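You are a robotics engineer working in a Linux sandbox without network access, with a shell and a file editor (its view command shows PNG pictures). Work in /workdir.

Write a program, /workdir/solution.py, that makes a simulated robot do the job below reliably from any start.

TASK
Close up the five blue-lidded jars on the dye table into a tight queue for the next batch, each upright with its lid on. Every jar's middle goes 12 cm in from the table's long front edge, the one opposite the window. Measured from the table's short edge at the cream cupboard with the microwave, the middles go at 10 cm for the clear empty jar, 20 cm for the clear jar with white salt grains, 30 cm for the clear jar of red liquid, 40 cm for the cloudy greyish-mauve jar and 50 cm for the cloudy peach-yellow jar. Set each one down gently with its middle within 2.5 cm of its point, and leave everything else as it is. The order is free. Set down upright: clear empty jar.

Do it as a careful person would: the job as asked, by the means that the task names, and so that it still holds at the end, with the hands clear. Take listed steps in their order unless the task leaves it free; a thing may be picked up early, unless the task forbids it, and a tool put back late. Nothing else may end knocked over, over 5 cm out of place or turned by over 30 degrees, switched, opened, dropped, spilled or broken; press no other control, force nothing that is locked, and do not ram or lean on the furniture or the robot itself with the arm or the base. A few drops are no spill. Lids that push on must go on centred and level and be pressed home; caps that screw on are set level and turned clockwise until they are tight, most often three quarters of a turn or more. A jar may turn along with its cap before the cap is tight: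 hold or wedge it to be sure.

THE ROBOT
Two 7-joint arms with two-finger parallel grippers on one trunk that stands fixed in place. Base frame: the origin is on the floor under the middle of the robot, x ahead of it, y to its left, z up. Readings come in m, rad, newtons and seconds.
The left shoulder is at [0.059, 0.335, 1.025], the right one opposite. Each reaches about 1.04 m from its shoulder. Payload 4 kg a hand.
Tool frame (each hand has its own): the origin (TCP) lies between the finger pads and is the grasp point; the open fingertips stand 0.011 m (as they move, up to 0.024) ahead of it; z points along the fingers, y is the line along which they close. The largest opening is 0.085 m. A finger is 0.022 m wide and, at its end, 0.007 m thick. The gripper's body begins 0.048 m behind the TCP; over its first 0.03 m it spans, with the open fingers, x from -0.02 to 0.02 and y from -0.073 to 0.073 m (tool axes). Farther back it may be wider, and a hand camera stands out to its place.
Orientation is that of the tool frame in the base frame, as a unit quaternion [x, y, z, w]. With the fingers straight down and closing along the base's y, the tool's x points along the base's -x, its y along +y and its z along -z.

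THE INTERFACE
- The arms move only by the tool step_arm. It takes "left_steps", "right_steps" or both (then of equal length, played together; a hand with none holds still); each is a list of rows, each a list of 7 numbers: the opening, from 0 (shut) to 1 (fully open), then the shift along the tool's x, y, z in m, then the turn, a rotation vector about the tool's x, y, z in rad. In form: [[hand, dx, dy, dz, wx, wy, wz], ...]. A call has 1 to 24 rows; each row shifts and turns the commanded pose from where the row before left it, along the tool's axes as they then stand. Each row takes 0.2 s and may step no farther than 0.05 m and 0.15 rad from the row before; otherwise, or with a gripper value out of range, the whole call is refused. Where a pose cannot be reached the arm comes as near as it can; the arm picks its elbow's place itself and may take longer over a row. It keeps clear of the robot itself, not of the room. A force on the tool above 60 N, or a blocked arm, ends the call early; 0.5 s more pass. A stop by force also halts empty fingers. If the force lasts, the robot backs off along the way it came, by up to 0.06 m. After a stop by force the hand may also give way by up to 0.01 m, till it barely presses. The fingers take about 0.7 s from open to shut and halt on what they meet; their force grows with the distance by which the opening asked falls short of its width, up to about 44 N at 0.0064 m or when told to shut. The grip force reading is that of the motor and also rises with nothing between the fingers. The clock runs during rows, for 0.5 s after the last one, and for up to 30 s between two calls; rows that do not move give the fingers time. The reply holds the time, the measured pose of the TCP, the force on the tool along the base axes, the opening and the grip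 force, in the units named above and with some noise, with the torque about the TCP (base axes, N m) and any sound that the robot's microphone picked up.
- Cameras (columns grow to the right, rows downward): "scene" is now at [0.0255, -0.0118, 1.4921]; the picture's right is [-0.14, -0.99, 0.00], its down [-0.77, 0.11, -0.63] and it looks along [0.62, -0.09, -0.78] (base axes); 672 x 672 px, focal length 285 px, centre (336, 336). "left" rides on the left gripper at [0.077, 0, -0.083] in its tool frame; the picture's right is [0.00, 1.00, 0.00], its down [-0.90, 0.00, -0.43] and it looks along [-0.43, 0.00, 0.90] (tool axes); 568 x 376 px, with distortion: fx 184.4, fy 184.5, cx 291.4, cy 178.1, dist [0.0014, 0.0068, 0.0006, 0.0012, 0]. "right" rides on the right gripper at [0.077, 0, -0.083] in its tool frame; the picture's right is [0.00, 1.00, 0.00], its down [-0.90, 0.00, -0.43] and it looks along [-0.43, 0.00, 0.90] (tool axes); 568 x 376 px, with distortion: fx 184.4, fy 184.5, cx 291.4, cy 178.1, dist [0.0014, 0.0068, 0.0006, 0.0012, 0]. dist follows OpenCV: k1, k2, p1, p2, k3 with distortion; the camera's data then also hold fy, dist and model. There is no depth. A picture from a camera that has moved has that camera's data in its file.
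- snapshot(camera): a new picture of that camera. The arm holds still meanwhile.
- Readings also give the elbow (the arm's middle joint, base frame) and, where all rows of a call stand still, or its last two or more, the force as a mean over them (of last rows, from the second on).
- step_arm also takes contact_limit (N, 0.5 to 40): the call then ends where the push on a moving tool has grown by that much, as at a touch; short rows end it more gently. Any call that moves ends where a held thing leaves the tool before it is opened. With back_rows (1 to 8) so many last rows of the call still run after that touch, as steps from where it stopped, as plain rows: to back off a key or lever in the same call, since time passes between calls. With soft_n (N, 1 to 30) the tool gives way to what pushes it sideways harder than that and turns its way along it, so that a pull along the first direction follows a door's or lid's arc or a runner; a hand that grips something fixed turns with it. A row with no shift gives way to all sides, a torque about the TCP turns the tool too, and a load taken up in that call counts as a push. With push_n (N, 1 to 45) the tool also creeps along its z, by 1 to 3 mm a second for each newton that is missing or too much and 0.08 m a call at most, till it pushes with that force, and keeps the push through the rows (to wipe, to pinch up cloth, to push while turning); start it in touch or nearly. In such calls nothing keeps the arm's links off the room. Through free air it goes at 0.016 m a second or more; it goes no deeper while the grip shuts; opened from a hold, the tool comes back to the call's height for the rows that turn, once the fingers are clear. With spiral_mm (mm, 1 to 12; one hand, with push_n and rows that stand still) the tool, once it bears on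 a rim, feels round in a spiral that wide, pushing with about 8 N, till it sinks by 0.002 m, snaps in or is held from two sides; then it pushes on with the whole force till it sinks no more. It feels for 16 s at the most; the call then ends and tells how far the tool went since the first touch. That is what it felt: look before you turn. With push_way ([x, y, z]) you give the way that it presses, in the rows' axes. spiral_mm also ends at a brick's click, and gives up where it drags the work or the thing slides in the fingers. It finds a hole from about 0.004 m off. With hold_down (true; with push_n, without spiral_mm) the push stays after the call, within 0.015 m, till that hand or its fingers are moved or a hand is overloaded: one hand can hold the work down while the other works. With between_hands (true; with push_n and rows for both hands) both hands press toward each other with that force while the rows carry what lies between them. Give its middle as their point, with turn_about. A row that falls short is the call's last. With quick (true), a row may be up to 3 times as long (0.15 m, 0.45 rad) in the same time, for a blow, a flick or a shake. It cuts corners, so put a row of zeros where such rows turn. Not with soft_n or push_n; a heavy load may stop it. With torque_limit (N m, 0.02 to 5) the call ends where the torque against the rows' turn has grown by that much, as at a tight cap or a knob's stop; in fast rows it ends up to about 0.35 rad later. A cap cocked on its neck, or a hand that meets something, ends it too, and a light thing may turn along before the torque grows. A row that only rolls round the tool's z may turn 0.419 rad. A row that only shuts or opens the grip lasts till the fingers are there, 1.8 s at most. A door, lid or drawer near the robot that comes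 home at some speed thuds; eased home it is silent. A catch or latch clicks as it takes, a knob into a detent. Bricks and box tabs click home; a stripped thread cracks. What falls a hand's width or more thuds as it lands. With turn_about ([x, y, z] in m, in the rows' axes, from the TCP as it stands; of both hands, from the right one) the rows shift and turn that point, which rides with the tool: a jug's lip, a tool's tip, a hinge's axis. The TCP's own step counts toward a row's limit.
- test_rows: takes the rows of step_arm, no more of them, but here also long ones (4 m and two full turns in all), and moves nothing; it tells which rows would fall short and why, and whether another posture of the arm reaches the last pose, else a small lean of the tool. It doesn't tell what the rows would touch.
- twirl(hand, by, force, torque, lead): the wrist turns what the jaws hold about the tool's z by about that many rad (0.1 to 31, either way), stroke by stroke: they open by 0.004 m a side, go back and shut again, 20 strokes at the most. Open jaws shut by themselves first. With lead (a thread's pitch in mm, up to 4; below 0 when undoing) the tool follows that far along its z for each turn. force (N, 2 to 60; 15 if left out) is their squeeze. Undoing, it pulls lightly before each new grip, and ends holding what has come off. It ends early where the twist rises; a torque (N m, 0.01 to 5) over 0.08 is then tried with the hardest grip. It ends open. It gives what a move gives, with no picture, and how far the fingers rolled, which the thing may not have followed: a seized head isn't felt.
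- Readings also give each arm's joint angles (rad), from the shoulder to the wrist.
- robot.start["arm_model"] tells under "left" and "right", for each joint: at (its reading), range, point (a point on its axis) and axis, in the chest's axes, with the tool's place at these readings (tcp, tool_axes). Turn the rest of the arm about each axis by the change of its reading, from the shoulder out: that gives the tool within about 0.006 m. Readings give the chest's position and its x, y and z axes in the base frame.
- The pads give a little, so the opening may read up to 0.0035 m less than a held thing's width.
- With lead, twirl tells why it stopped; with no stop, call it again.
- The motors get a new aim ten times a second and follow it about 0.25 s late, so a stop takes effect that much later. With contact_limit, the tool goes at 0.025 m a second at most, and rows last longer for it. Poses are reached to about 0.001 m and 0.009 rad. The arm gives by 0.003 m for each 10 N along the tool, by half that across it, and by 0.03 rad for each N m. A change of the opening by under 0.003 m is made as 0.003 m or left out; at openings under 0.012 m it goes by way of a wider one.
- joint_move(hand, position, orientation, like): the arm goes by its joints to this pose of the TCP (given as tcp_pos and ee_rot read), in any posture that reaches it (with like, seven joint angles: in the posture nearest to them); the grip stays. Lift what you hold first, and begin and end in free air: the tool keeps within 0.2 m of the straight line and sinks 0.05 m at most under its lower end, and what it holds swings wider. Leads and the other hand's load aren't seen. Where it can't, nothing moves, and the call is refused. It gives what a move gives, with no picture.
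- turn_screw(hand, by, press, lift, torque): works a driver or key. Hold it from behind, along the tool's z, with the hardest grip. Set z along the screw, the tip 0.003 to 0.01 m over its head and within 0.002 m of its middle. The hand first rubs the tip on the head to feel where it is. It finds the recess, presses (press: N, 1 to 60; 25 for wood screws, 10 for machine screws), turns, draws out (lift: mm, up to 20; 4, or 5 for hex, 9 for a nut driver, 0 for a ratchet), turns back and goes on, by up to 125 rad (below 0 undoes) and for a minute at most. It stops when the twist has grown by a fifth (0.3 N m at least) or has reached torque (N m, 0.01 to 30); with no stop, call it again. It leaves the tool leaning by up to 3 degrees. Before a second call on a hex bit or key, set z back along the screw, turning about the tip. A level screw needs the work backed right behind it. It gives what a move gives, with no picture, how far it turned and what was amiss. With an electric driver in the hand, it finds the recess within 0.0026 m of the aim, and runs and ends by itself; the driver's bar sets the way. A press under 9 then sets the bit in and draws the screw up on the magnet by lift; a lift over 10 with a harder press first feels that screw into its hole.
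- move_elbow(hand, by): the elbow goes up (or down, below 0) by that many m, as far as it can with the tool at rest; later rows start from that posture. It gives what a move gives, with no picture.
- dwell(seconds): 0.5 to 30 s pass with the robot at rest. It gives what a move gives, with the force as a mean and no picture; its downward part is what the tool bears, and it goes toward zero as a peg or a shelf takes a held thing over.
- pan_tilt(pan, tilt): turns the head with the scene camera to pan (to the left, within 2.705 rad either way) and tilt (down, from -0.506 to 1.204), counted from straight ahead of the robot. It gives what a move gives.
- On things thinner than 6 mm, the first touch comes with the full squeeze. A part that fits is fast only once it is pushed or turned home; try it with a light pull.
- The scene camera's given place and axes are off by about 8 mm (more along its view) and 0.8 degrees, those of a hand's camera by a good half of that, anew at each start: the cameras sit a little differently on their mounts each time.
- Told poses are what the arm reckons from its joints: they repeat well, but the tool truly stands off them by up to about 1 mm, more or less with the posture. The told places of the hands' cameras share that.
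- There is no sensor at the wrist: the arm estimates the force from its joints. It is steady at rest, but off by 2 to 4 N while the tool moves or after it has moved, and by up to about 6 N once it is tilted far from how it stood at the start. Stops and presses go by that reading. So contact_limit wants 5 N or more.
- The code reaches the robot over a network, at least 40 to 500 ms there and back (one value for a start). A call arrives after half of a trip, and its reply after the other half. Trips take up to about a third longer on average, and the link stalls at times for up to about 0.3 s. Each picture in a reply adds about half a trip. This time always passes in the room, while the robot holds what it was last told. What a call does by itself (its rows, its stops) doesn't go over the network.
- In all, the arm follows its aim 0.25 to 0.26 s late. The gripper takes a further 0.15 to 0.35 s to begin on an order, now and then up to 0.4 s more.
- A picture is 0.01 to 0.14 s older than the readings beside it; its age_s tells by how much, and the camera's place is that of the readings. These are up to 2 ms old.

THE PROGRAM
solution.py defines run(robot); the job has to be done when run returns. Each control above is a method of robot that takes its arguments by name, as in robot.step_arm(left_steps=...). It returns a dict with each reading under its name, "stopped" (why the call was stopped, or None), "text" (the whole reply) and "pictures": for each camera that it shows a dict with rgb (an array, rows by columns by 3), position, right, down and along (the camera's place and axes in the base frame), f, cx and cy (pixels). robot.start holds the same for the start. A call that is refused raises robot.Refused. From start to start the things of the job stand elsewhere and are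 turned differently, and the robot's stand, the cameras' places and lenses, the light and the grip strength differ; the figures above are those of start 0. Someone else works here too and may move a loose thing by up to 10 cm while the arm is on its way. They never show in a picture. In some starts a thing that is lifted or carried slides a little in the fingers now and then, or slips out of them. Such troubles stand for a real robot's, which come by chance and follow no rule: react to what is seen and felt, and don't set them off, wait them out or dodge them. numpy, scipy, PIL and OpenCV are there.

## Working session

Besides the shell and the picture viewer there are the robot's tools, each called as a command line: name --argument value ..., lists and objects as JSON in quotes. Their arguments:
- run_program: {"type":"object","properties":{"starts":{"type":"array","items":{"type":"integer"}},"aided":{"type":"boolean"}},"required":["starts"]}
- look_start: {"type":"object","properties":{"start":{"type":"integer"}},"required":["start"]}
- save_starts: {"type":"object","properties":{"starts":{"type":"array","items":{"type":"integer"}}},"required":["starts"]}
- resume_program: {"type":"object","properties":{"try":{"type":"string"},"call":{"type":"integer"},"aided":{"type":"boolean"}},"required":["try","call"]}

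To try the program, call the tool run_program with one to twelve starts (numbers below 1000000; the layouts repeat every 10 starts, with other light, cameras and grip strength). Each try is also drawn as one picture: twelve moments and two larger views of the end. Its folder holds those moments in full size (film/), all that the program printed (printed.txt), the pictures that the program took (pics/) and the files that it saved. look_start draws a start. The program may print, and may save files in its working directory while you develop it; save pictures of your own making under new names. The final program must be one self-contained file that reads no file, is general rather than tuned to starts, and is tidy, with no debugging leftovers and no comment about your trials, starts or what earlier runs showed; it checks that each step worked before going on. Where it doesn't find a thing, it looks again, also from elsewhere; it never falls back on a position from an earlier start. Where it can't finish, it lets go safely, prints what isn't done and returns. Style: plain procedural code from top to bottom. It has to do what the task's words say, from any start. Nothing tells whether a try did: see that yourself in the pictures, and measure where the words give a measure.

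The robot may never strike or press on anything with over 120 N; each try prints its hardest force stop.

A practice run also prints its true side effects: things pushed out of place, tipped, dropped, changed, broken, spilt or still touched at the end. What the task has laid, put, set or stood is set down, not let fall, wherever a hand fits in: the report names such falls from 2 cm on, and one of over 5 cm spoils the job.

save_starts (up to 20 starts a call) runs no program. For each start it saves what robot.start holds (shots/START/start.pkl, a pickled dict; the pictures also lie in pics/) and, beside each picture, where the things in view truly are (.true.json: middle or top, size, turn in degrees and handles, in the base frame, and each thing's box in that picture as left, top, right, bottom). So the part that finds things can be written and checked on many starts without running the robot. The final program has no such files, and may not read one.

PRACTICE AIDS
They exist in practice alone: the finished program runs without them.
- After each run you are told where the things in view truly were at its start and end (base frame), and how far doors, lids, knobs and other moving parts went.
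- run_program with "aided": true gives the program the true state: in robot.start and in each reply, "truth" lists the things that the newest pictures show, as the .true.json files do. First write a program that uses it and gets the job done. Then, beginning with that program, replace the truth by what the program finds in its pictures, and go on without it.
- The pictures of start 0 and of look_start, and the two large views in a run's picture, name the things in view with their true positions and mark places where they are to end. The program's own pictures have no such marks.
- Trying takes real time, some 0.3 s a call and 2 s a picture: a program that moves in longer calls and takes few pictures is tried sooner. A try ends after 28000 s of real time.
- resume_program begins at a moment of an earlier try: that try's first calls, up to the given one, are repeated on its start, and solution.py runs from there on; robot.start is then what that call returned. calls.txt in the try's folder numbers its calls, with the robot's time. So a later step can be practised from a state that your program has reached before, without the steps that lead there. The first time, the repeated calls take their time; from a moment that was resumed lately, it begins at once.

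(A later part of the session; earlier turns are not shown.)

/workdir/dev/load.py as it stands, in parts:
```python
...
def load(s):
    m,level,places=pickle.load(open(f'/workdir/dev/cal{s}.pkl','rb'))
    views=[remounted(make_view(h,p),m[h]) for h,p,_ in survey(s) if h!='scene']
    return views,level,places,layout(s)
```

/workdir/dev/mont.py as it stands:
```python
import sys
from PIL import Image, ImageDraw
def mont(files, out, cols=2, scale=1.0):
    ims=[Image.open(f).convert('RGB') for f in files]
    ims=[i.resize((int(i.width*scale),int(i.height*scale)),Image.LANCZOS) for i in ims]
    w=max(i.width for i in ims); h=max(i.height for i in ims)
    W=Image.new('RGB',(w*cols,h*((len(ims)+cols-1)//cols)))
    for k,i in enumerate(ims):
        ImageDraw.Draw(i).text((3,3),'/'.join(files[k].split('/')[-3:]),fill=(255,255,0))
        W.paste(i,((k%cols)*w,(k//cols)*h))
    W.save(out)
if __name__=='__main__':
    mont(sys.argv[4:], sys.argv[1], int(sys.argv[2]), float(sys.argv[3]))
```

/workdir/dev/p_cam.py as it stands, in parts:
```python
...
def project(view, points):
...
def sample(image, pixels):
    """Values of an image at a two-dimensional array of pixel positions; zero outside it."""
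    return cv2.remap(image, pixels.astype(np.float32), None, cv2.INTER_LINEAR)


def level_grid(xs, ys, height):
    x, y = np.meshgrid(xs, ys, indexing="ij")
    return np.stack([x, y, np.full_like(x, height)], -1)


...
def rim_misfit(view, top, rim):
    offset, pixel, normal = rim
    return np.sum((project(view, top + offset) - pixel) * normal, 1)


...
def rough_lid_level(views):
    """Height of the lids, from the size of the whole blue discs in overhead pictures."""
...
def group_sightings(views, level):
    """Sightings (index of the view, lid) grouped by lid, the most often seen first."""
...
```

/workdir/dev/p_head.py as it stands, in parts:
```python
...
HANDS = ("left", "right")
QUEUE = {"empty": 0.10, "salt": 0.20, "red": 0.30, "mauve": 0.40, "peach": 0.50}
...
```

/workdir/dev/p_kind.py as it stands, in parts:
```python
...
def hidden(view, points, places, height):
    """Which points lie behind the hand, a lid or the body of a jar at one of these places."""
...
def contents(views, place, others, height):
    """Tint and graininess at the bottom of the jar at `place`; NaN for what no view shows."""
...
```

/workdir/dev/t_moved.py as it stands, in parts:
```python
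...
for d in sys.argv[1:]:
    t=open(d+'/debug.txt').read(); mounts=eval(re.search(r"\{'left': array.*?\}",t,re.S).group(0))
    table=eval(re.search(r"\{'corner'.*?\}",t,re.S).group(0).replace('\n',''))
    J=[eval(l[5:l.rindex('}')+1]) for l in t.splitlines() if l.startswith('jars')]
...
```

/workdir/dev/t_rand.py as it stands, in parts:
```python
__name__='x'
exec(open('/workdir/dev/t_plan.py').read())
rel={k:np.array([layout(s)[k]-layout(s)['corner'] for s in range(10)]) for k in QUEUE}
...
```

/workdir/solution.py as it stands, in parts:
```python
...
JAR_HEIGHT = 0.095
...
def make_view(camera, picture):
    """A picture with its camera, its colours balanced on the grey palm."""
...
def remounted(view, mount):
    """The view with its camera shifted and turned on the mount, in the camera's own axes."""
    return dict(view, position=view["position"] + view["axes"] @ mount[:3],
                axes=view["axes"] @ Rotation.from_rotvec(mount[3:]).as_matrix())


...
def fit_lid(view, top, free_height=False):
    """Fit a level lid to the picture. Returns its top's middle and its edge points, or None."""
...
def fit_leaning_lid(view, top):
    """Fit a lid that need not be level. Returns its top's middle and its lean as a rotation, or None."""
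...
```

```bash
cd /workdir; grep -E 'target.*None|refused|^test [^e]|^table' runs/012_start913/debug.txt | cut -c1-260 | uniq -c; grep -h -B2 -A1 'groups \[\]' runs/012_start{135,579,913}/debug.txt | cut -c1-330; grep -E 'contents' runs/012_start1024/debug.txt | head -10; grep -n -E 'snapshot' runs/012_start913/calls.txt | wc -l; ls runs/012_start913/pics | grep -c png
```

```text
      1 table {'corner': array([0.586, 0.374]), 'axes': array([[ 1.,  0.],
     10   target salt 0 0 None
      1 refused it found no way there; nothing moved
      2   target mauve 0 0 None
      1 refused it found no way there; nothing moved
      2   target mauve 0 0 None
    mv r 318.8 [ 0.47 -0.16  1.13] err 0.0008 0.003 w 0.0853 0.1 F [0.5, -0.4, -2.7] q [ 0.32  0.02 -0.24  1.67  0.29  1.06 -0.66] elb [ 0.07 -0.33  1.44]  
refused it found no way there; nothing moved
groups [] []
    mv r 321.0 [ 0.49  -0.1    1.129] err 0.0008 0.004 w 0.0853 0.0 F [-0.2, -2.7, -1.6] q [ 0.66  0.14 -0.01  1.55  0.32  1.1  -0.77] elb [ 0.11 -0.3   1.44]  
--
    mv r 245.9 [ 0.47  -0.159  1.13 ] err 0.0012 0.004 w 0.0853 0.0 F [-1.5, 0.9, 0.1] q [ 0.36  0.03 -0.2   1.67  0.29  1.06 -0.66] elb [ 0.07 -0.33  1.44]  
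refused it found no way there; nothing moved
groups [] []
    mv r 247.5 [ 0.49 -0.1   1.13] err 0.0005 0.006 w 0.0853 0.0 F [-2.1, 0.4, -0.1] q [ 0.66  0.14 -0.01  1.55  0.32  1.1  -0.77] elb [ 0.11 -0.3   1.44]  
--
    mv r 1179.0 [ 0.47 -0.16  1.13] err 0.0007 0.003 w 0.0851 0.1 F [-1.8, 1.0, 0.6] q [ 0.36  0.02 -0.21  1.68  0.29  1.05 -0.66] elb [ 0.07 -0.33  1.45]  
refused it found no way there; nothing moved
groups [] []
    mv r 1180.8 [ 0.49 -0.1   1.13] err 0.0003 0.003 w 0.0851 0.0 F [-1.0, 0.9, 0.4] q [ 0.65  0.14 -0.01  1.55  0.32  1.1  -0.77] elb [ 0.11 -0.3   1.44]  
contents [ 0.7087 -0.1101] [ 0.1082 -0.1451] -5.52871
contents [ 0.8102 -0.0514] [ 0.004  -0.1084] -3.8515067
contents [0.7981 0.1036] [ 0.3594 -0.1406] nan
contents [ 0.6698 -0.2423] [0.177  0.0268] -5.480728
contents [0.7827 0.3046] [ 0.0402 -0.0826] -4.162968
contents [ 0.8102 -0.052 ] [ 0.0073 -0.1057] -3.756907
contents [0.798  0.1034] [ 0.3373 -0.1315] nan
contents [ 0.7087 -0.1101] [ 0.1035 -0.1497] -5.6072407
contents [ 0.6698 -0.2423] [0.183  0.0695] nan
contents [0.7828 0.3044] [ 0.0389 -0.0957] -4.8461213
552
555
```

```bash
cd /workdir; cat > dev/piclist.py <<'EOF'
import sys,json,glob,numpy as np
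def tcp_of(f):
    j=json.load(open(f[:-4]+'.json')); A=np.column_stack([j['right'],j['down'],j['along']])@np.array([[0,1,0],[-.9,0,-.43],[-.43,0,.9]])
    return np.array(j['position'])-A@[0.077,0,-0.083]
if __name__=='__main__':
    for f in sorted(glob.glob(sys.argv[1]+'/pics/*_[lr]*.png'),key=lambda f:int(f.split('/')[-1].split('_')[0])):
        p=tcp_of(f)
        if p[2]<float(sys.argv[2]): print(f.split('/')[-1],p.round(3))
EOF
python3 dev/piclist.py runs/012_start913 0.862 | awk 'NR>8 && NR<14 || NR>36' | tr '\n' ';'
```

```text
154_left.png [ 0.63  -0.263  0.858];177_right.png [ 0.863 -0.064  0.857];179_right.png [ 0.863 -0.064  0.858];232_right.png [ 0.863 -0.064  0.857];234_right.png [ 0.863 -0.063  0.858];800_right.png [0.696 0.071 0.859];819_right.png [ 0.632 -0.276  0.858];821_right.png [ 0.632 -0.276  0.858];870_right.png [ 0.631 -0.275  0.858];873_right.png [ 0.631 -0.275  0.858];924_right.png [ 0.631 -0.275  0.857];926_right.png [ 0.631 -0.275  0.858];975_right.png [ 0.631 -0.276  0.858];977_right.png [ 0.631 -0.276  0.858];
```

```bash
cd /workdir/runs/012_start913; python3 ../../dev/mont.py /tmp/m.png 2 1 pics/177_right.png pics/819_right.png
```

```text
(no output)
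```

View /tmp/m.png

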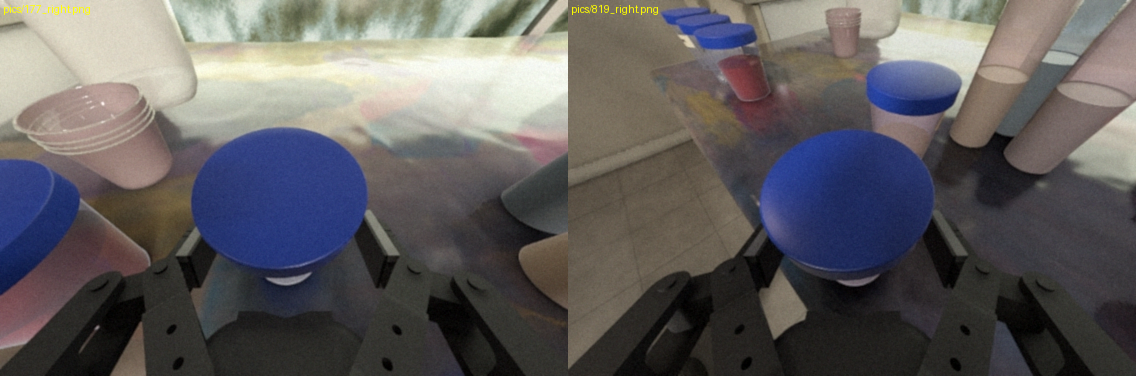

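```bash
cd /workdir; cat > dev/rl.py <<'EOF'
import sys,json,glob,re; sys.path.insert(0,'/workdir'); sys.path.insert(0,'/workdir/dev')
from solution import *
import solution
solution.DEBUG=lambda *a:None
from PIL import Image
from piclist import tcp_of
array=np.array
def pic(f):
    j=json.load(open(f[:-4]+'.json')); j['rgb']=np.array(Image.open(f).convert('RGB')); return j
def runinfo(d):
    t=open(d+'/debug.txt').read(); mounts=eval(re.search(r"\{'left': array.*?\}",t,re.S).group(0))
    table=eval(re.search(r"\{'corner'.*?\}",t,re.S).group(0).replace('\n',''))
    J=[eval(l[5:l.rindex('}')+1]) for l in t.splitlines() if l.startswith('jars')]
    fs=[f for f in sorted(glob.glob(d+'/pics/*_[lr]*.png'),key=lambda f:int(f.split('/')[-1].split('_')[0])) if '/000_' not in f]
    return mounts,table,J,fs
def view_of(f,mounts=None):
    h=f[:-4].split('_')[-1]; v=make_view(h,pic(f))
    return remounted(v,mounts[h]) if mounts else v
EOF
cat > /tmp/t1.py <<'EOF'
exec(open('/workdir/dev/rl.py').read())
d='runs/012_start913'; mounts,table,J,fs=runinfo(d); print(mounts,table['height']); level=table['height']+JAR_HEIGHT
for n,p in (('177_right',[0.874,-0.061]),('819_right',[0.637,-0.265]),('154_left',[0.637,-0.265])):
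    v=view_of(f'{d}/pics/{n}.png',mounts)
    r=fit_lid(v,np.r_[p,level]); r2=fit_lid(v,np.r_[p,level],True); r3=fit_leaning_lid(v,np.r_[p,level])
    print(n,r and r[0],r2 and (r2[0],len(r2[1][0])),r3)
for dd in sorted(glob.glob('runs/01[12]*')):
    m,t,_,_=runinfo(dd); print(dd[-9:],round(t['height'],4),(m['left']*1000).round(),(m['right']*1000).round())
EOF
python3 /tmp/t1.py; grep -E 'target salt|target red' runs/012_start913/debug.txt | head -12
```

```text
{'left': array([ 0.0079, -0.    ,  0.0036, -0.0067, -0.0058, -0.0074]), 'right': array([ 0.0056,  0.0058,  0.0005,  0.0119, -0.008 ,  0.0076])} 0.7999167374302618
177_right None (array([ 0.8727, -0.0631,  0.8916]), 51) (array([ 0.8727, -0.0632,  0.8915]), array([ 0.0016, -0.0014,  0.    ]))
819_right None (array([ 0.6381, -0.2683,  0.891 ]), 49) (array([ 0.6377, -0.2685,  0.8908]), array([ 0.0094, -0.0156,  0.    ]))
154_left [ 0.6363 -0.2675  0.8949] (array([ 0.6364, -0.2675,  0.8948]), 55) (array([ 0.6362, -0.2675,  0.8946]), array([ 0.0017, -0.0098,  0.    ]))
1_start10 0.8 [-5.  3.  8.  3.  0.  6.] [  6.   2. -15.   7.  -0.   4.]
1_start11 0.8 [ 0. -0.  4. -4. -3. -5.] [-1.  1. -3.  0.  9.  3.]
1_start12 0.7996 [ 5.  1. -3. -2. -2. -0.] [-1.  2.  8. -2.  2.  6.]
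1_start13 0.8006 [-0. -1.  1.  2.  6. 11.] [ 4.  3.  4. -2.  1.  0.]
1_start14 0.7995 [-4.  3. -2.  1. -1. -4.] [ 1.  3. -1. -2. -7.  1.]
11_start7 0.7996 [-1. -1.  5. -5. -3.  7.] [-2. -1. -4.  0. -0.  5.]
start1024 0.8 [-4.  5. -5.  6.  4.  2.] [ 1.  4. -4.  3. -5.  2.]
_start135 0.8001 [-3.  3. -9. -0. -7. -0.] [ 5.  2.  1.  6. -0. -1.]
_start246 0.7993 [ 6.  5. -3. -3.  5. -1.] [-3. -2. -2.  2.  8.  4.]
_start357 0.7996 [ 1. -2. -7. -1. -5. -2.] [  2.  -1. -11.  -7.  -9.   2.]
_start468 0.7998 [ 1.  4.  2.  1.  3. -5.] [ 0. -2. -4.  3.  1. -8.]
_start579 0.7998 [ -6.  -1.  -4.  -2.  -2. -10.] [  5.  -2. -12.   3.  -6. -12.]
_start680 0.7998 [-0. -2. -5. -4. -2.  5.] [ 4. -1. -4. -6.  3. -6.]
_start791 0.8004 [ 0. -3.  1. -6.  1. -2.] [ 5.  2.  1.  0. -4.  6.]
_start802 0.7999 [ 1. -2. -2. 21.  3.  4.] [-2.  1. -5.  7. -1.  6.]
_start913 0.7999 [ 8. -0.  4. -7. -6. -7.] [ 6.  6.  0. 12. -8.  8.]
  target red 0.045 0.23 (array([-0.0002,  0.0001]), 60)
  target red 0.045 0.11 (array([ 0.    , -0.0006]), 60)
  target red 0.045 0.05 (array([-0.0003, -0.    ]), 60)
  target red 0.045 0 (array([0.0004, 0.0001]), 60)
  target red 0 0 (array([0.0001, 0.0001]), 56)
  target salt 0.045 0.23 (array([0.0011, 0.0013]), 60)
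  target salt 0.045 0.11 (array([-0.0018, -0.0004]), 60)
  target salt 0.045 0.05 (array([-0.0023,  0.0004]), 46)
  target salt 0.045 0 (array([ 0.0001, -0.0013]), 59)
  target salt 0 0 None
  target salt 0.045 0.23 (array([0.0012, 0.0012]), 60)
  target salt 0.045 0.11 (array([-0.0017,  0.0001]), 60)
```

```bash
cd /workdir; cat > /tmp/t1.py <<'EOF'
exec(open('/workdir/dev/rl.py').read())
def calib2(views,groups,level,sf,nfev=30):
    def misfit(p):
        mounts = dict(zip(HANDS, p[:12].reshape(2, 6))); swell = dict(zip(HANDS, p[12:14])); fo=dict(zip(HANDS,p[14:16]))
        moved = [dict(remounted(v, mounts[v["camera"]]),focal=v['focal']*(1+fo[v['camera']])) for v in views]
        parts = [p[:12] / np.tile([0.004] * 3 + [0.008] * 3, 2), p[12:14] / 0.2, p[14:16]/sf]
        for group, place in zip(groups, p[17:].reshape(-1, 2)):
            for i, lid in group:
                parts.append(rim_misfit(moved[i], np.r_[place, p[16]], lid["rim"]) + swell[views[i]["camera"]])
        return np.concatenate(parts)
    places = [np.median([lid["top"][:2] for _, lid in group], 0) for group in groups]
    r=least_squares(misfit, np.r_[np.zeros(16), level, np.ravel(places)], loss="soft_l1", f_scale=0.7, x_scale="jac", max_nfev=nfev)
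    return r
for d in ('runs/012_start913','runs/011_start12','runs/012_start579'):
    mounts,table,J,fs=runinfo(d)
    views=[view_of(f) for f in fs[:18]]; level=rough_lid_level(views); groups=group_sightings(views,level)[:5]
    print(d,round(level,4),[[sum(views[i]['camera']==h for i,_ in g) for h in HANDS] for g in groups])
    for sf in (1e-6,0.02):
        r=calib2(views,groups,level,sf); p=r.x
        print(' ',sf,round(r.cost,1),r.nfev,(p[:12]*1000).round(),p[12:16].round(3),p[16].round(4))
EOF
python3 /tmp/t1.py; python3 dev/summ.py runs/012* | grep -E '==|held' | sed -E 's/ tn.*//; s/\|.*//' | awk '/==/{printf "\n%s",$2; next} {printf " %s:%s",substr($2,1,1),$6}' | cut -c1-160
```

```text
runs/012_start913 0.8971 [[9, 9], [8, 9], [6, 6], [6, 4], [6, 3]]
  1e-06 322.2 12 [ 8. -0.  4. -7. -6. -7.  6.  6.  0. 12. -8.  8.] [ 0.018 -0.055  0.     0.   ] 0.8949
  0.02 318.1 11 [ 8. -0.  2. -6. -6. -7.  5.  6. -4. 13. -8.  8.] [ 0.025 -0.03   0.004  0.015] 0.8949
runs/011_start12 0.8959 [[9, 9], [9, 9], [9, 8], [6, 9], [9, 5]]
  1e-06 267.8 10 [ 5.  1. -3. -2. -2. -1. -1.  2.  8. -2.  2.  6.] [ 0.083 -0.019  0.     0.   ] 0.8946
  0.02 267.7 12 [ 5.  1. -3. -2. -2. -1. -1.  2.  7. -2.  2.  6.] [ 0.086 -0.018  0.002  0.001] 0.8946
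runs/012_start579 0.8863 [[9, 9], [9, 8], [8, 9], [9, 5], [5, 9]]
  1e-06 378.5 11 [ -6.  -1.  -4.  -2.  -2. -10.   5.  -2. -12.   3.  -6. -12.] [0.198 0.075 0.    0.   ] 0.8948
  0.02 376.1 12 [ -6.  -1.  -6.  -1.  -3. -10.   5.  -2. -15.   3.  -5. -12.] [0.208 0.085 0.007 0.006] 0.8947

runs/012_start1024 l:dz-1..1 l:dz-0..1 l:dz0..0 l:dz1..2 r:dz-0..1 r:dz-1..1
runs/012_start135 l:dz-4..-2 l:dz-3..-2 r:dz-4..-2 r:dz-4..-3 r:dz-4..-2 r:dz-4..-2
runs/012_start246 l:dz-2..-1 l:dz0..2 r:dz-1..-0 r:dz-2..-1 r:dz-2..-0
runs/012_start357 l:dz-0..2 r:dz-1..-1 r:dz-2..-1 r:dz-1..0 r:dz-2..-0 r:dz-1..1
runs/012_start468 l:dz-2..-1 l:dz-0..5 r:dz-2..-0 r:dz-1..-1 r:dz-8..-0
runs/012_start579 l:dz0..2 l:dz-1..0 r:dz-0..1 r:dz-1..-0 r:dz-0..0
runs/012_start680 l:dz-1..1 l:dz-1..0 l:dz-1..1 l:dz-0..1 r:dz-0..1 r:dz-1..0
runs/012_start791 l:dz-3..-2 l:dz-2..-2 l:dz-2..-1 l:dz-2..-1 r:dz-4..-3 r:dz-4..-3
runs/012_start802 l:dz-1..0 l:dz-1..-0 l:dz-1..-0 r:dz-2..-2 r:dz-2..-2
runs/012_start913 l:dz-2..-1 l:dz-0..2 l:dz0..1 r:dz-4..-4 r:dz-4..-4 r:dz-3..-3 r:dz-4..-4 r:dz-3..-3 r:dz-5..-5 r:dz-3..-3 r:dz-3..-3 r:dz-3..-3 r:dz-4..-4 r:
```

```bash
cd /workdir; cat > /tmp/t1.py <<'EOF'
exec(open('/workdir/dev/rl.py').read())
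d='runs/012_start1024'; mounts,table,J,fs=runinfo(d); views=[view_of(f,mounts) for f in fs[:18]]; h=table['height']
rows=[]
for k in ('empty','salt'):
    place=J[0][k]; others=[v for kk,v in J[0].items() if kk!=k]; row=[]
    for v in views:
        t,g=contents([v],place,others,h)
        if np.isnan(t[0]): continue
        c=project(v,np.r_[place,h+0.02]); r=0.06*184/np.linalg.norm(np.r_[place,h]-v['position'])
        im=Image.fromarray(np.clip(v['rgb'],0,255).astype(np.uint8)).crop([int(x) for x in (c[0]-r,c[1]-r,c[0]+r,c[1]+r)]).resize((150,150),Image.BICUBIC)
        im=np.array(im); cv2.putText(im,f"{g:.1f}",(2,145),0,0.5,(255,255,0)); row.append(im)
    row=(row+[np.zeros((150,150,3),np.uint8)]*9)[:9]; rows.append(np.hstack(row))
Image.fromarray(np.vstack(rows)).save('/tmp/m.png')
EOF
python3 /tmp/t1.py
```

```text
(no output)
```

View /tmp/m.png

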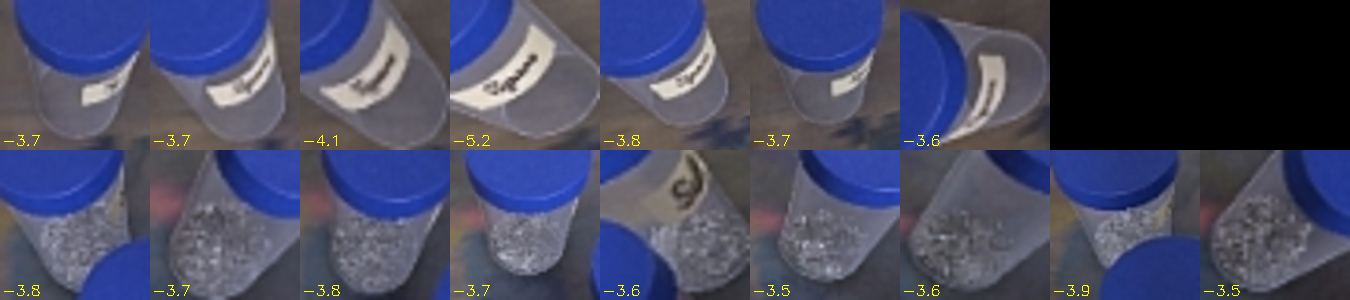

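```bash
cd /workdir; cat > /tmp/t1.py <<'EOF'
exec(open('/workdir/dev/rl.py').read())
import pickle
data=[]
for d in sorted(glob.glob('runs/00[89]*')+glob.glob('runs/01*')):
    mounts,table,J,fs=runinfo(d); h=table['height']
    for part,j in ((fs[:18],J[0]),(fs[-20:-2] if '012' in d else fs[-18:],J[-1])):
        views=[view_of(f,mounts) for f in part]; rec={}
        for k in QUEUE:
            place=j[k]; others=[v for kk,v in j.items() if kk!=k]; rec[k]=[]
            spots = level_grid(*[np.linspace(-0.02, 0.02, 21)] * 2, 0).reshape(-1, 3)
            spots = spots[np.linalg.norm(spots, axis=1) <= 0.02] + np.r_[place, h + 0.004]
            for v in views:
                shown=~hidden(v,spots,others,h); dist=np.linalg.norm(spots[0]-v['position'])
                if shown.mean()<0.5 or dist>0.62: continue
                px=project(v,spots[shown])[None]
                b=np.log(cv2.GaussianBlur(v['rgb'],(0,0),0.8)+10).mean(2)
                det=np.abs(b-cv2.medianBlur(b,5))
                det2=np.abs(b-cv2.GaussianBlur(b,(0,0),1.5))
                rec[k].append((dist,sample(cv2.blur(det,(3,3)),px)[0],sample(cv2.blur(det2,(3,3)),px)[0],sample(v['rgb'],px)[0]))
        data.append((d,rec))
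pickle.dump(data,open('/tmp/grain.pkl','wb'))
EOF
python3 /tmp/t1.py; cat > /tmp/t2.py <<'EOF'
import pickle,numpy as np
data=pickle.load(open('/tmp/grain.pkl','rb'))
for idx in (1,2):
  for q in (15,30,50):
    for qq in (25,50):
        G={k:np.array([np.percentile([np.log(np.percentile(r[idx],q)+1e-4) for r in rec[k]],qq) if rec[k] else np.nan for d,rec in data]) for k in data[0][1]}
        oth=np.nanmax([G[k] for k in G if k!='salt'],0)
        print(idx,q,qq,'salt min/mean',np.nanmin(G['salt']).round(2),np.nanmean(G['salt']).round(2),'empty max/mean',np.nanmax(G['empty']).round(2),np.nanmean(G['empty']).round(2),'min diff',np.sort(G['salt']-G['empty'])[:3].round(2),'vs all',np.sort(G['salt']-oth)[:2].round(2))
EOF
python3 /tmp/t2.py
```

```text
1 15 25 salt min/mean -5.06 -4.42 empty max/mean -4.44 -5.94 min diff [-0.02  0.18  0.27] vs all [-0.02  0.18]
1 15 50 salt min/mean -4.94 -4.29 empty max/mean -4.44 -5.84 min diff [0.15 0.3  0.36] vs all [0.15 0.3 ]
1 30 25 salt min/mean -4.79 -4.15 empty max/mean -4.04 -5.6 min diff [-0.19  0.05  0.19] vs all [-0.19  0.05]
1 30 50 salt min/mean -4.6 -4.02 empty max/mean -4.04 -5.49 min diff [-0.13  0.18  0.32] vs all [-0.13  0.18]
1 50 25 salt min/mean -4.53 -3.9 empty max/mean -3.28 -5.21 min diff [-0.46 -0.45 -0.24] vs all [-0.46 -0.45]
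1 50 50 salt min/mean -4.35 -3.77 empty max/mean -3.25 -5.11 min diff [-0.39 -0.38 -0.22] vs all [-0.39 -0.38]
2 15 25 salt min/mean -4.87 -4.23 empty max/mean -3.24 -5.46 min diff [-0.75 -0.75 -0.73] vs all [-0.75 -0.75]
2 15 50 salt min/mean -4.69 -4.09 empty max/mean -3.24 -5.35 min diff [-0.73 -0.63 -0.58] vs all [-0.73 -0.63]
2 30 25 salt min/mean -4.61 -3.97 empty max/mean -2.96 -5.11 min diff [-1.15 -0.91 -0.81] vs all [-1.15 -0.91]
2 30 50 salt min/mean -4.4 -3.85 empty max/mean -2.92 -4.97 min diff [-1.11 -0.88 -0.81] vs all [-1.11 -0.88]
2 50 25 salt min/mean -4.4 -3.73 empty max/mean -2.51 -4.63 min diff [-1.13 -1.12 -0.86] vs all [-1.13 -1.12]
2 50 50 salt min/mean -4.17 -3.6 empty max/mean -2.45 -4.45 min diff [-1.12 -1.12 -0.84] vs all [-1.12 -1.12]
```

```bash
cd /workdir; sed -i "s/^                det2=.*/                sm=np.log(cv2.GaussianBlur(v['rgb'],(0,0),0.8)+10); warm=cv2.dilate(sm[...,0]-sm[...,2],np.ones((5,5))); br=cv2.dilate(sm[...,0],np.ones((5,5))); warm2=cv2.dilate(cv2.GaussianBlur(sm[...,0]-sm[...,2],(0,0),1),np.ones((5,5)))/; s/sample(cv2.blur(det2,(3,3)),px)\[0\],sample(v\['rgb'\],px)\[0\]/sample(warm,px)[0],sample(br,px)[0],sample(warm2,px)[0],len(spots)/" /tmp/t1.py; python3 /tmp/t1.py; cat > /tmp/t2.py <<'EOF'
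import pickle,numpy as np,warnings; warnings.simplefilter('ignore')
data=pickle.load(open('/tmp/grain.pkl','rb'))
res=[]
for wi in (2,4):
 for thr in (0.12,0.08,0.04,0.0):
  for q in (10,25):
    for qq in (15,50):
      for frac in (0.3,0.15):
        def g(rs):
            v=[]
            for r in rs:
                bare=(r[wi]<thr)&(r[3]<np.log(220))
                if bare.sum()>frac*r[5]: v.append(np.log(np.percentile(r[1][bare],q)+1e-4))
            return np.percentile(v,qq) if v else np.nan
        G={k:np.array([g(rec[k]) for d,rec in data]) for k in ('salt','empty')}
        df=np.sort(G['salt']-G['empty'])
        res.append((df[0],f"w{wi} {thr} {q} {qq} {frac} salt min/mean {np.nanmin(G['salt']):.2f} {np.nanmean(G['salt']):.2f} nan{np.isnan(G['salt']).sum()} empty max/mean {np.nanmax(G['empty']):.2f} {np.nanmean(G['empty']):.2f} nan{np.isnan(G['empty']).sum()} diff {df[:3].round(2)}"))
res.sort(reverse=True)
for r in res[:14]: print(r[1])
print(len(data))
EOF
python3 /tmp/t2.py
```

```text
w2 0.0 25 50 0.15 salt min/mean -4.74 -4.17 nan1 empty max/mean -5.03 -5.86 nan5 diff [0.92 0.93 1.09]
w4 0.0 25 50 0.3 salt min/mean -4.74 -4.18 nan5 empty max/mean -5.07 -5.87 nan8 diff [0.88 1.1  1.21]
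w2 0.0 25 50 0.3 salt min/mean -4.74 -4.18 nan5 empty max/mean -5.12 -5.88 nan9 diff [0.88 1.09 1.21]
w4 0.0 10 50 0.3 salt min/mean -5.11 -4.47 nan5 empty max/mean -5.30 -6.20 nan8 diff [0.87 1.19 1.22]
w2 0.0 10 50 0.3 salt min/mean -5.11 -4.46 nan5 empty max/mean -5.30 -6.21 nan9 diff [0.87 1.2  1.22]
w2 0.0 10 50 0.15 salt min/mean -5.11 -4.46 nan1 empty max/mean -5.14 -6.18 nan5 diff [0.83 0.91 1.11]
w4 0.0 25 15 0.3 salt min/mean -4.94 -4.34 nan5 empty max/mean -5.12 -5.99 nan8 diff [0.8  0.93 1.03]
w2 0.0 25 15 0.3 salt min/mean -4.94 -4.34 nan5 empty max/mean -5.12 -6.00 nan9 diff [0.8  0.91 1.05]
w2 0.0 25 15 0.15 salt min/mean -4.94 -4.35 nan1 empty max/mean -5.04 -6.00 nan5 diff [0.77 0.95 1.05]
w2 0.0 10 15 0.3 salt min/mean -5.29 -4.63 nan5 empty max/mean -5.30 -6.36 nan9 diff [0.73 0.76 0.98]
w4 0.0 10 15 0.3 salt min/mean -5.30 -4.64 nan5 empty max/mean -5.30 -6.36 nan8 diff [0.73 0.81 1.01]
w2 0.0 10 15 0.15 salt min/mean -5.28 -4.64 nan1 empty max/mean -5.17 -6.34 nan5 diff [0.73 0.91 0.93]
w4 0.0 10 50 0.15 salt min/mean -5.11 -4.45 nan1 empty max/mean -4.83 -6.12 nan2 diff [0.4  0.56 0.9 ]
w2 0.04 10 50 0.3 salt min/mean -5.11 -4.47 nan2 empty max/mean -5.00 -6.16 nan5 diff [0.39 0.91 1.21]
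52
```

```bash
cd /workdir; cat > /tmp/t2.py <<'EOF'
import pickle,numpy as np,warnings; warnings.simplefilter('ignore')
data=pickle.load(open('/tmp/grain.pkl','rb'))
res=[]
for wi in (2,4):
 for pc,add in ((10,0.03),(10,0.06),(25,0.0),(25,0.02),(40,0),(5,0.05)):
  for q in (15,25):
    for qq in (25,50):
      for frac in (0.25,0.1):
        def g(rs):
            if not rs: return np.nan
            v=[]; thr=np.percentile(np.concatenate([r[wi] for r in rs]),pc)+add
            for r in rs:
                bare=(r[wi]<thr)&(r[3]<np.log(220))
                if bare.sum()>frac*r[5]: v.append(np.log(np.percentile(r[1][bare],q)+1e-4))
            return np.percentile(v,qq) if v else np.nan
        G={k:np.array([g(rec[k]) for d,rec in data]) for k in ('salt','empty')}
        df=np.sort(G['salt']-G['empty'])
        res.append((df[0],f"w{wi} {pc} {add} {q} {qq} {frac} salt {np.nanmin(G['salt']):.2f} {np.nanmean(G['salt']):.2f} nan{np.isnan(G['salt']).sum()} empty {np.nanmax(G['empty']):.2f} {np.nanmean(G['empty']):.2f} nan{np.isnan(G['empty']).sum()} diff {df[:4].round(2)}"))
res.sort(reverse=True)
for r in res[:8]: print(r[1])
for i,(d,rec) in enumerate(data):
    v=[np.log(np.percentile(r[1],15)) for r in rec['empty']]
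    if np.median(v)>-5.2: print(i,d,np.round(v,1),[round(float(np.percentile(r[2],10)),2) for r in rec['empty']])
EOF
python3 /tmp/t2.py
```

```text
w2 5 0.05 25 50 0.25 salt -4.88 -4.20 nan5 empty -5.14 -5.90 nan8 diff [1.15 1.15 1.16 1.27]
w4 5 0.05 15 50 0.25 salt -4.99 -4.35 nan5 empty -5.32 -6.07 nan8 diff [1.15 1.16 1.19 1.25]
w4 5 0.05 25 50 0.25 salt -4.84 -4.19 nan5 empty -5.14 -5.89 nan8 diff [1.14 1.15 1.18 1.27]
w2 5 0.05 15 50 0.25 salt -5.06 -4.36 nan5 empty -5.35 -6.08 nan8 diff [1.13 1.15 1.18 1.22]
w2 5 0.05 25 25 0.25 salt -4.93 -4.30 nan5 empty -5.21 -5.98 nan8 diff [1.06 1.15 1.16 1.17]
w2 5 0.05 15 25 0.25 salt -5.08 -4.47 nan5 empty -5.40 -6.18 nan8 diff [1.03 1.07 1.08 1.14]
w2 10 0.03 25 50 0.25 salt -4.85 -4.22 nan5 empty -5.14 -5.87 nan8 diff [1.03 1.1  1.11 1.22]
w2 10 0.03 15 50 0.25 salt -5.03 -4.38 nan5 empty -5.31 -6.05 nan8 diff [0.99 1.05 1.1  1.18]
3 runs/009_start1 [-4.6] [-0.02]
8 runs/009_start4 [-5.2 -5.  -5.5 -5.2 -5.  -5.2 -4.9] [-0.02, 0.03, -0.0, -0.0, 0.01, -0.02, 0.02]
9 runs/009_start4 [-4.9] [-0.08]
23 runs/011_start11 [-4.4] [0.03]
47 runs/012_start791 [-4.6] [-0.02]
51 runs/012_start913 [-5.3 -5.  -5.  -5.1 -5.1] [-0.18, -0.19, -0.19, -0.19, -0.19]
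```

```bash
cd /workdir && ls dev runs | head -100 && wc -l dev/p_*.py && cat dev/build.py && cat dev/p_head.py dev/p_cam.py
```

```text
dev:
base.py
build.py
cal20.pkl
cal21.pkl
cal22.pkl
cal23.pkl
cal24.pkl
cal25.pkl
cal26.pkl
cal27.pkl
cal28.pkl
cal29.pkl
data.py
geo.py
load.py
mont.py
moved.py
p_cam.py
p_head.py
p_kind.py
p_plan.py
p_run.py
p_table.py
p_things.py
piclist.py
rl.py
summ.py
t_edge.py
t_edge0.py
t_edge1.py
t_kind.py
t_kind2.py
t_lid.py
t_moved.py
t_ortho.py
t_plan.py
t_rand.py
t_st.py
t_st2.py
t_tilt.py

runs:
002_start0
003_start0
004_start1
005_start1
006_start20
006_start21
006_start22
006_start23
006_start24
006_start25
006_start26
006_start27
006_start28
006_start29
007_start1
008_start0
009_start1
009_start2
009_start3
009_start4
009_start5
010_start6
010_start7
010_start8
010_start9
011_start10
011_start11
011_start12
011_start13
011_start14
011_start7
012_start1024
012_start135
012_start246
012_start357
012_start468
012_start579
012_start680
012_start791
012_start802
012_start913
  201 dev/p_cam.py
   25 dev/p_head.py
   68 dev/p_kind.py
  235 dev/p_plan.py
  394 dev/p_run.py
   60 dev/p_table.py
   70 dev/p_things.py
 1053 total
import sys,re
src=''.join(open(f'/workdir/dev/p_{n}.py').read() for n in ('head','cam','table','kind','things','plan','run'))
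if 'final' in sys.argv:
    src=''.join(l for l in src.splitlines(True) if not l.lstrip().startswith('DEBUG'))
    src=src.replace('except robot.Refused as refusal:','except robot.Refused:')
else:
    src+='''

np.set_printoptions(precision=4,suppress=True,linewidth=200)
def DEBUG(*a):
    with open('debug.txt','a') as f: print(*a,file=f)
def DEBUG_MOVE(world,routes):
    r=world['reading']
    for h,poses in routes.items():
        p,R=tool_pose(world,h)
        DEBUG('    mv',h[0],r['time'],p.round(3),'err',round(float(np.linalg.norm(p-poses[-1][0])),4),round(Rotation.from_matrix(R.T@poses[-1][1]).magnitude(),3),'w',r[h+'_gripper_width'],r[h+'_finger_force'],'F',r[h+'_ft_force'],'q',np.round(r[h+'_joint angles'],2),'elb',np.round(r[h+'_elbow'],2),r['stopped'] or '', [v for k,v in r.items() if 'sound' in k or 'heard' in k] or '')
'''
open('/workdir/solution.py','w').write(src)
"""Close up five blue-lidded jars into a queue along the dye table's front edge.

The hand cameras survey the table (edges, jars, contents, other things). Each jar is then
taken from the side by its body, under the lid, carried just above the table and set down.
"""
import heapq
import itertools

import cv2
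import numpy as np
from scipy import ndimage, sparse
from scipy.optimize import least_squares, linear_sum_assignment
from scipy.sparse.csgraph import dijkstra
from scipy.spatial import KDTree
from scipy.spatial.transform import Rotation

HANDS = ("left", "right")
QUEUE = {"empty": 0.10, "salt": 0.20, "red": 0.30, "mauve": 0.40, "peach": 0.50}
QUEUE_DEPTH = 0.12

JAR_HEIGHT = 0.095
FOOT_RADIUS = 0.027
NECK_RADIUS = 0.037
LID_RADIUS = 0.040
LID_HEIGHT = 0.014


# ---------------------------------------------------------------- cameras

# Where the hand's own fingers and palm stand in its camera's picture.
FINGERS_IN_PICTURE = np.array([
    (-10, 380), (-10, 335), (95, 250), (140, 240), (200, 188), (245, 188), (245, 245), (215, 288),
    (367, 288), (337, 245), (337, 188), (382, 188), (442, 240), (487, 250), (592, 335), (592, 380)])
BARE_PALM = (slice(330, 370), slice(250, 330))


def make_view(camera, picture):
    """A picture with its camera, its colours balanced on the grey palm."""
    rgb = picture["rgb"].astype(np.float32)
    clear = np.ones(rgb.shape[:2], np.uint8)
    cv2.fillPoly(clear, [FINGERS_IN_PICTURE], 0)
    grey = rgb[BARE_PALM].mean((0, 1)) + 5
    rgb *= np.clip(grey.mean() / grey, 0.8, 1.25)
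    smooth = cv2.GaussianBlur(rgb, (0, 0), 0.7)
    excess = smooth[..., 2] - smooth[..., :2].max(2)
    axes = np.column_stack([picture["right"], picture["down"], picture["along"]])
    return {
        "camera": camera, "rgb": rgb, "clear": clear.astype(np.float32),
        "excess": excess, "blue": excess / (smooth[..., 2] + 15),
        "position": np.array(picture["position"], float),
        "axes": Rotation.from_matrix(axes).as_matrix(),
        "focal": np.array([picture["f"], picture.get("fy", picture["f"])]),
        "centre": np.array([picture["cx"], picture["cy"]]),
        "dist": np.array(picture.get("dist", np.zeros(5)), float)}


def remounted(view, mount):
    """The view with its camera shifted and turned on the mount, in the camera's own axes."""
    return dict(view, position=view["position"] + view["axes"] @ mount[:3],
                axes=view["axes"] @ Rotation.from_rotvec(mount[3:]).as_matrix())


def project(view, points):
    local = (np.asarray(points) - view["position"]) @ view["axes"]
    depth = np.maximum(local[..., 2], 1e-3)
    x, y = np.clip(local[..., 0] / depth, -3, 3), np.clip(local[..., 1] / depth, -3, 3)
    k1, k2, p1, p2, k3 = view["dist"]
    r2 = x * x + y * y
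    radial = 1 + r2 * (k1 + r2 * (k2 + r2 * k3))
    bent = np.stack([x * radial + 2 * p1 * x * y + p2 * (r2 + 2 * x * x),
                     y * radial + 2 * p2 * x * y + p1 * (r2 + 2 * y * y)], -1)
    return bent * view["focal"] + view["centre"]


def sample(image, pixels):
    """Values of an image at a two-dimensional array of pixel positions; zero outside it."""
    return cv2.remap(image, pixels.astype(np.float32), None, cv2.INTER_LINEAR)


def level_grid(xs, ys, height):
    x, y = np.meshgrid(xs, ys, indexing="ij")
    return np.stack([x, y, np.full_like(x, height)], -1)


# ---------------------------------------------------------------- lids

LID_BLUE = 0.30


def lid_rim(view, top, reach):
    """Edge points of the lid whose top's middle is near `top`, searched within `reach` pixels.

    Returns, for each: its offset from the top's middle, its pixel and the edge's normal.
    """
    angle = np.linspace(0, 2 * np.pi, 60, endpoint=False)
    outward = np.column_stack([np.cos(angle), np.sin(angle), np.zeros_like(angle)])
    offset = LID_RADIUS * outward
    facing = np.sum((view["position"] - top - offset) * outward, 1) > 0
    offset[facing, 2] = -LID_HEIGHT
    pixel = project(view, top + offset)
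    tangent = project(view, top + offset + 1e-3 * np.cross([0, 0, 1], outward)) - pixel
    normal = tangent[:, ::-1] * [-1, 1] / (np.linalg.norm(tangent, axis=1, keepdims=True) + 1e-9)
    steps = np.arange(-reach - 3, reach + 3.1, 0.5)
    line = pixel[:, None] + steps[:, None] * normal[:, None]
    excess, blue = sample(view["excess"], line), sample(view["blue"], line)
    inside = sample(np.ones_like(view["clear"]), line) > 0.99
    fall = excess[:, 5:-7] - excess[:, 7:-5]
    fall *= (blue[:, :-12] > LID_BLUE) & (blue[:, 12:] < LID_BLUE) & inside[:, :-12] & inside[:, 12:]
    best = np.clip(fall.argmax(1), 2, fall.shape[1] - 3)[:, None] + np.arange(-2, 3)
    weight = np.maximum(np.take_along_axis(fall, best, 1), 0) + 1e-6
    shift = (steps[6:-6][best] * weight).sum(1) / weight.sum(1)
    found = fall.max(1) > 6
    return offset[found], (pixel + shift[:, None] * normal)[found], normal[found]


def rim_misfit(view, top, rim):
    offset, pixel, normal = rim
    return np.sum((project(view, top + offset) - pixel) * normal, 1)


def fit_lid(view, top, free_height=False):
    """Fit a level lid to the picture. Returns its top's middle and its edge points, or None."""
    top = np.array(top, float)
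    free = 3 if free_height else 2
    size = LID_RADIUS * view["focal"][0] / np.linalg.norm(top - view["position"])
    for reach in (0.35 * size, 0.15 * size, 2):
        rim = lid_rim(view, top, max(2, round(reach)))
        if len(rim[0]) < 20:
            return None
        top[:free] = least_squares(
            lambda p: rim_misfit(view, np.r_[p, top[free:]], rim), top[:free],
            loss="cauchy", f_scale=max(0.7, 0.15 * reach), x_scale=0.001).x
    good = np.abs(rim_misfit(view, top, rim)) < 1 + 0.04 * size
    if good.sum() < 27:
        return None
    return top, tuple(part[good] for part in rim)


def fit_leaning_lid(view, top):
    """Fit a lid that need not be level. Returns its top's middle and its lean as a rotation, or None."""
    def levelled(p):
        turn = Rotation.from_rotvec([p[3], p[4], 0]).inv()
        return dict(view, position=p[:3] + turn.apply(view["position"] - p[:3]), axes=turn.as_matrix() @ view["axes"])

    p = np.r_[top, 0.0, 0.0]
    for reach in (30, 12, 6, 2):
        rim = lid_rim(levelled(p), p[:3], reach)
        if len(rim[0]) < 30:
            return None
        p = least_squares(lambda q: np.r_[rim_misfit(levelled(q), q[:3], rim), 0.5 * reach * q[3:]], p,
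                          loss="cauchy", f_scale=max(0.7, 0.15 * reach), x_scale=[0.001] * 3 + [0.02] * 2).x
    if np.sum(np.abs(rim_misfit(levelled(p), p[:3], rim)) < 2) < 30:
        return None
    return p[:3], np.r_[p[3:], 0]


def find_lids(view, level):
    """All lids in the picture whose tops lie at about this height."""
    step = 0.003
    x, y = view["position"][:2]
    xs, ys = np.arange(x - 0.4, x + 0.6, step), np.arange(y - 0.6, y + 0.6, step)
    grid = level_grid(xs, ys, level - LID_HEIGHT / 2)
    blue = sample(view["blue"], project(view, grid)) > LID_BLUE
    blue &= np.linalg.norm(grid - view["position"], axis=2) < 4 * (view["position"][2] - level)
    room = cv2.distanceTransform(blue.astype(np.uint8), cv2.DIST_L2, 5) * step
    lids = []
    while room.max() > 0.55 * LID_RADIUS:
        peak = grid[np.unravel_index(room.argmax(), room.shape)]
        room[np.linalg.norm(grid - peak, axis=2) < 1.3 * LID_RADIUS] = 0
        lid = fit_lid(view, [peak[0], peak[1], level], free_height=True)
        if lid is None or abs(lid[0][2] - level) > 0.015 + 0.06 * (view["position"][2] - level):
            continue
        ray = lid[0] - view["position"]
        top = view["position"] + ray * (level - view["position"][2]) / ray[2]
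        if all(np.linalg.norm(top - other["top"]) > 1.5 * LID_RADIUS for other in lids):
            lids.append({"top": top, "rim": lid[1]})
    return lids


def rough_lid_level(views):
    """Height of the lids, from the size of the whole blue discs in overhead pictures."""
    heights = []
    for view in views:
        blue = (view["blue"] > LID_BLUE).astype(np.uint8)
        for outline in cv2.findContours(blue, cv2.RETR_EXTERNAL, cv2.CHAIN_APPROX_NONE)[0]:
            if cv2.contourArea(outline) < 300:
                continue
            middle, widths, _ = cv2.fitEllipse(outline)
            ray = view["axes"] @ np.r_[(middle - view["centre"]) / view["focal"], 1]
            guess = view["position"] + ray * 2 * LID_RADIUS * view["focal"][0] / (min(widths) + 1)
            lid = fit_lid(view, guess, free_height=True)
            if lid is not None and len(lid[1][0]) > 45:
                heights.append(lid[0][2])
    return np.median(heights) if heights else None


def group_sightings(views, level):
    """Sightings (index of the view, lid) grouped by lid, the most often seen first."""
    left = [(i, lid) for i, view in enumerate(views) for lid in find_lids(view, level)]
    groups = []
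    while left:
        tops = np.array([lid["top"] for _, lid in left])
        near = np.linalg.norm(tops[:, None] - tops, axis=2) < 0.03
        members = near[near.sum(1).argmax()]
        groups.append([s for s, member in zip(left, members) if member])
        left = [s for s, member in zip(left, members) if not member]
    return [group for group in groups if len(group) >= 2]


def calibrate(views, groups, level):
    """Fit the lids' places, their height and both cameras' mounts to all sightings at once."""
    def misfit(p):
        mounts = dict(zip(HANDS, p[:12].reshape(2, 6)))
        swell = dict(zip(HANDS, p[12:14]))
        moved = [remounted(view, mounts[view["camera"]]) for view in views]
        parts = [p[:12] / np.tile([0.004] * 3 + [0.008] * 3, 2), p[12:14] / 0.2]
        for group, place in zip(groups, p[15:].reshape(-1, 2)):
            for i, lid in group:
                error = rim_misfit(moved[i], np.r_[place, p[14]], lid["rim"])
                parts.append(error + swell[views[i]["camera"]])
        return np.concatenate(parts)

    places = [np.median([lid["top"][:2] for _, lid in group], 0) for group in groups]
    start = np.r_[np.zeros(14), level, np.ravel(places)]
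    p = least_squares(misfit, start, loss="soft_l1", f_scale=0.7, x_scale="jac", max_nfev=30).x
    return dict(zip(HANDS, p[:12].reshape(2, 6))), p[14], p[15:].reshape(-1, 2)
```

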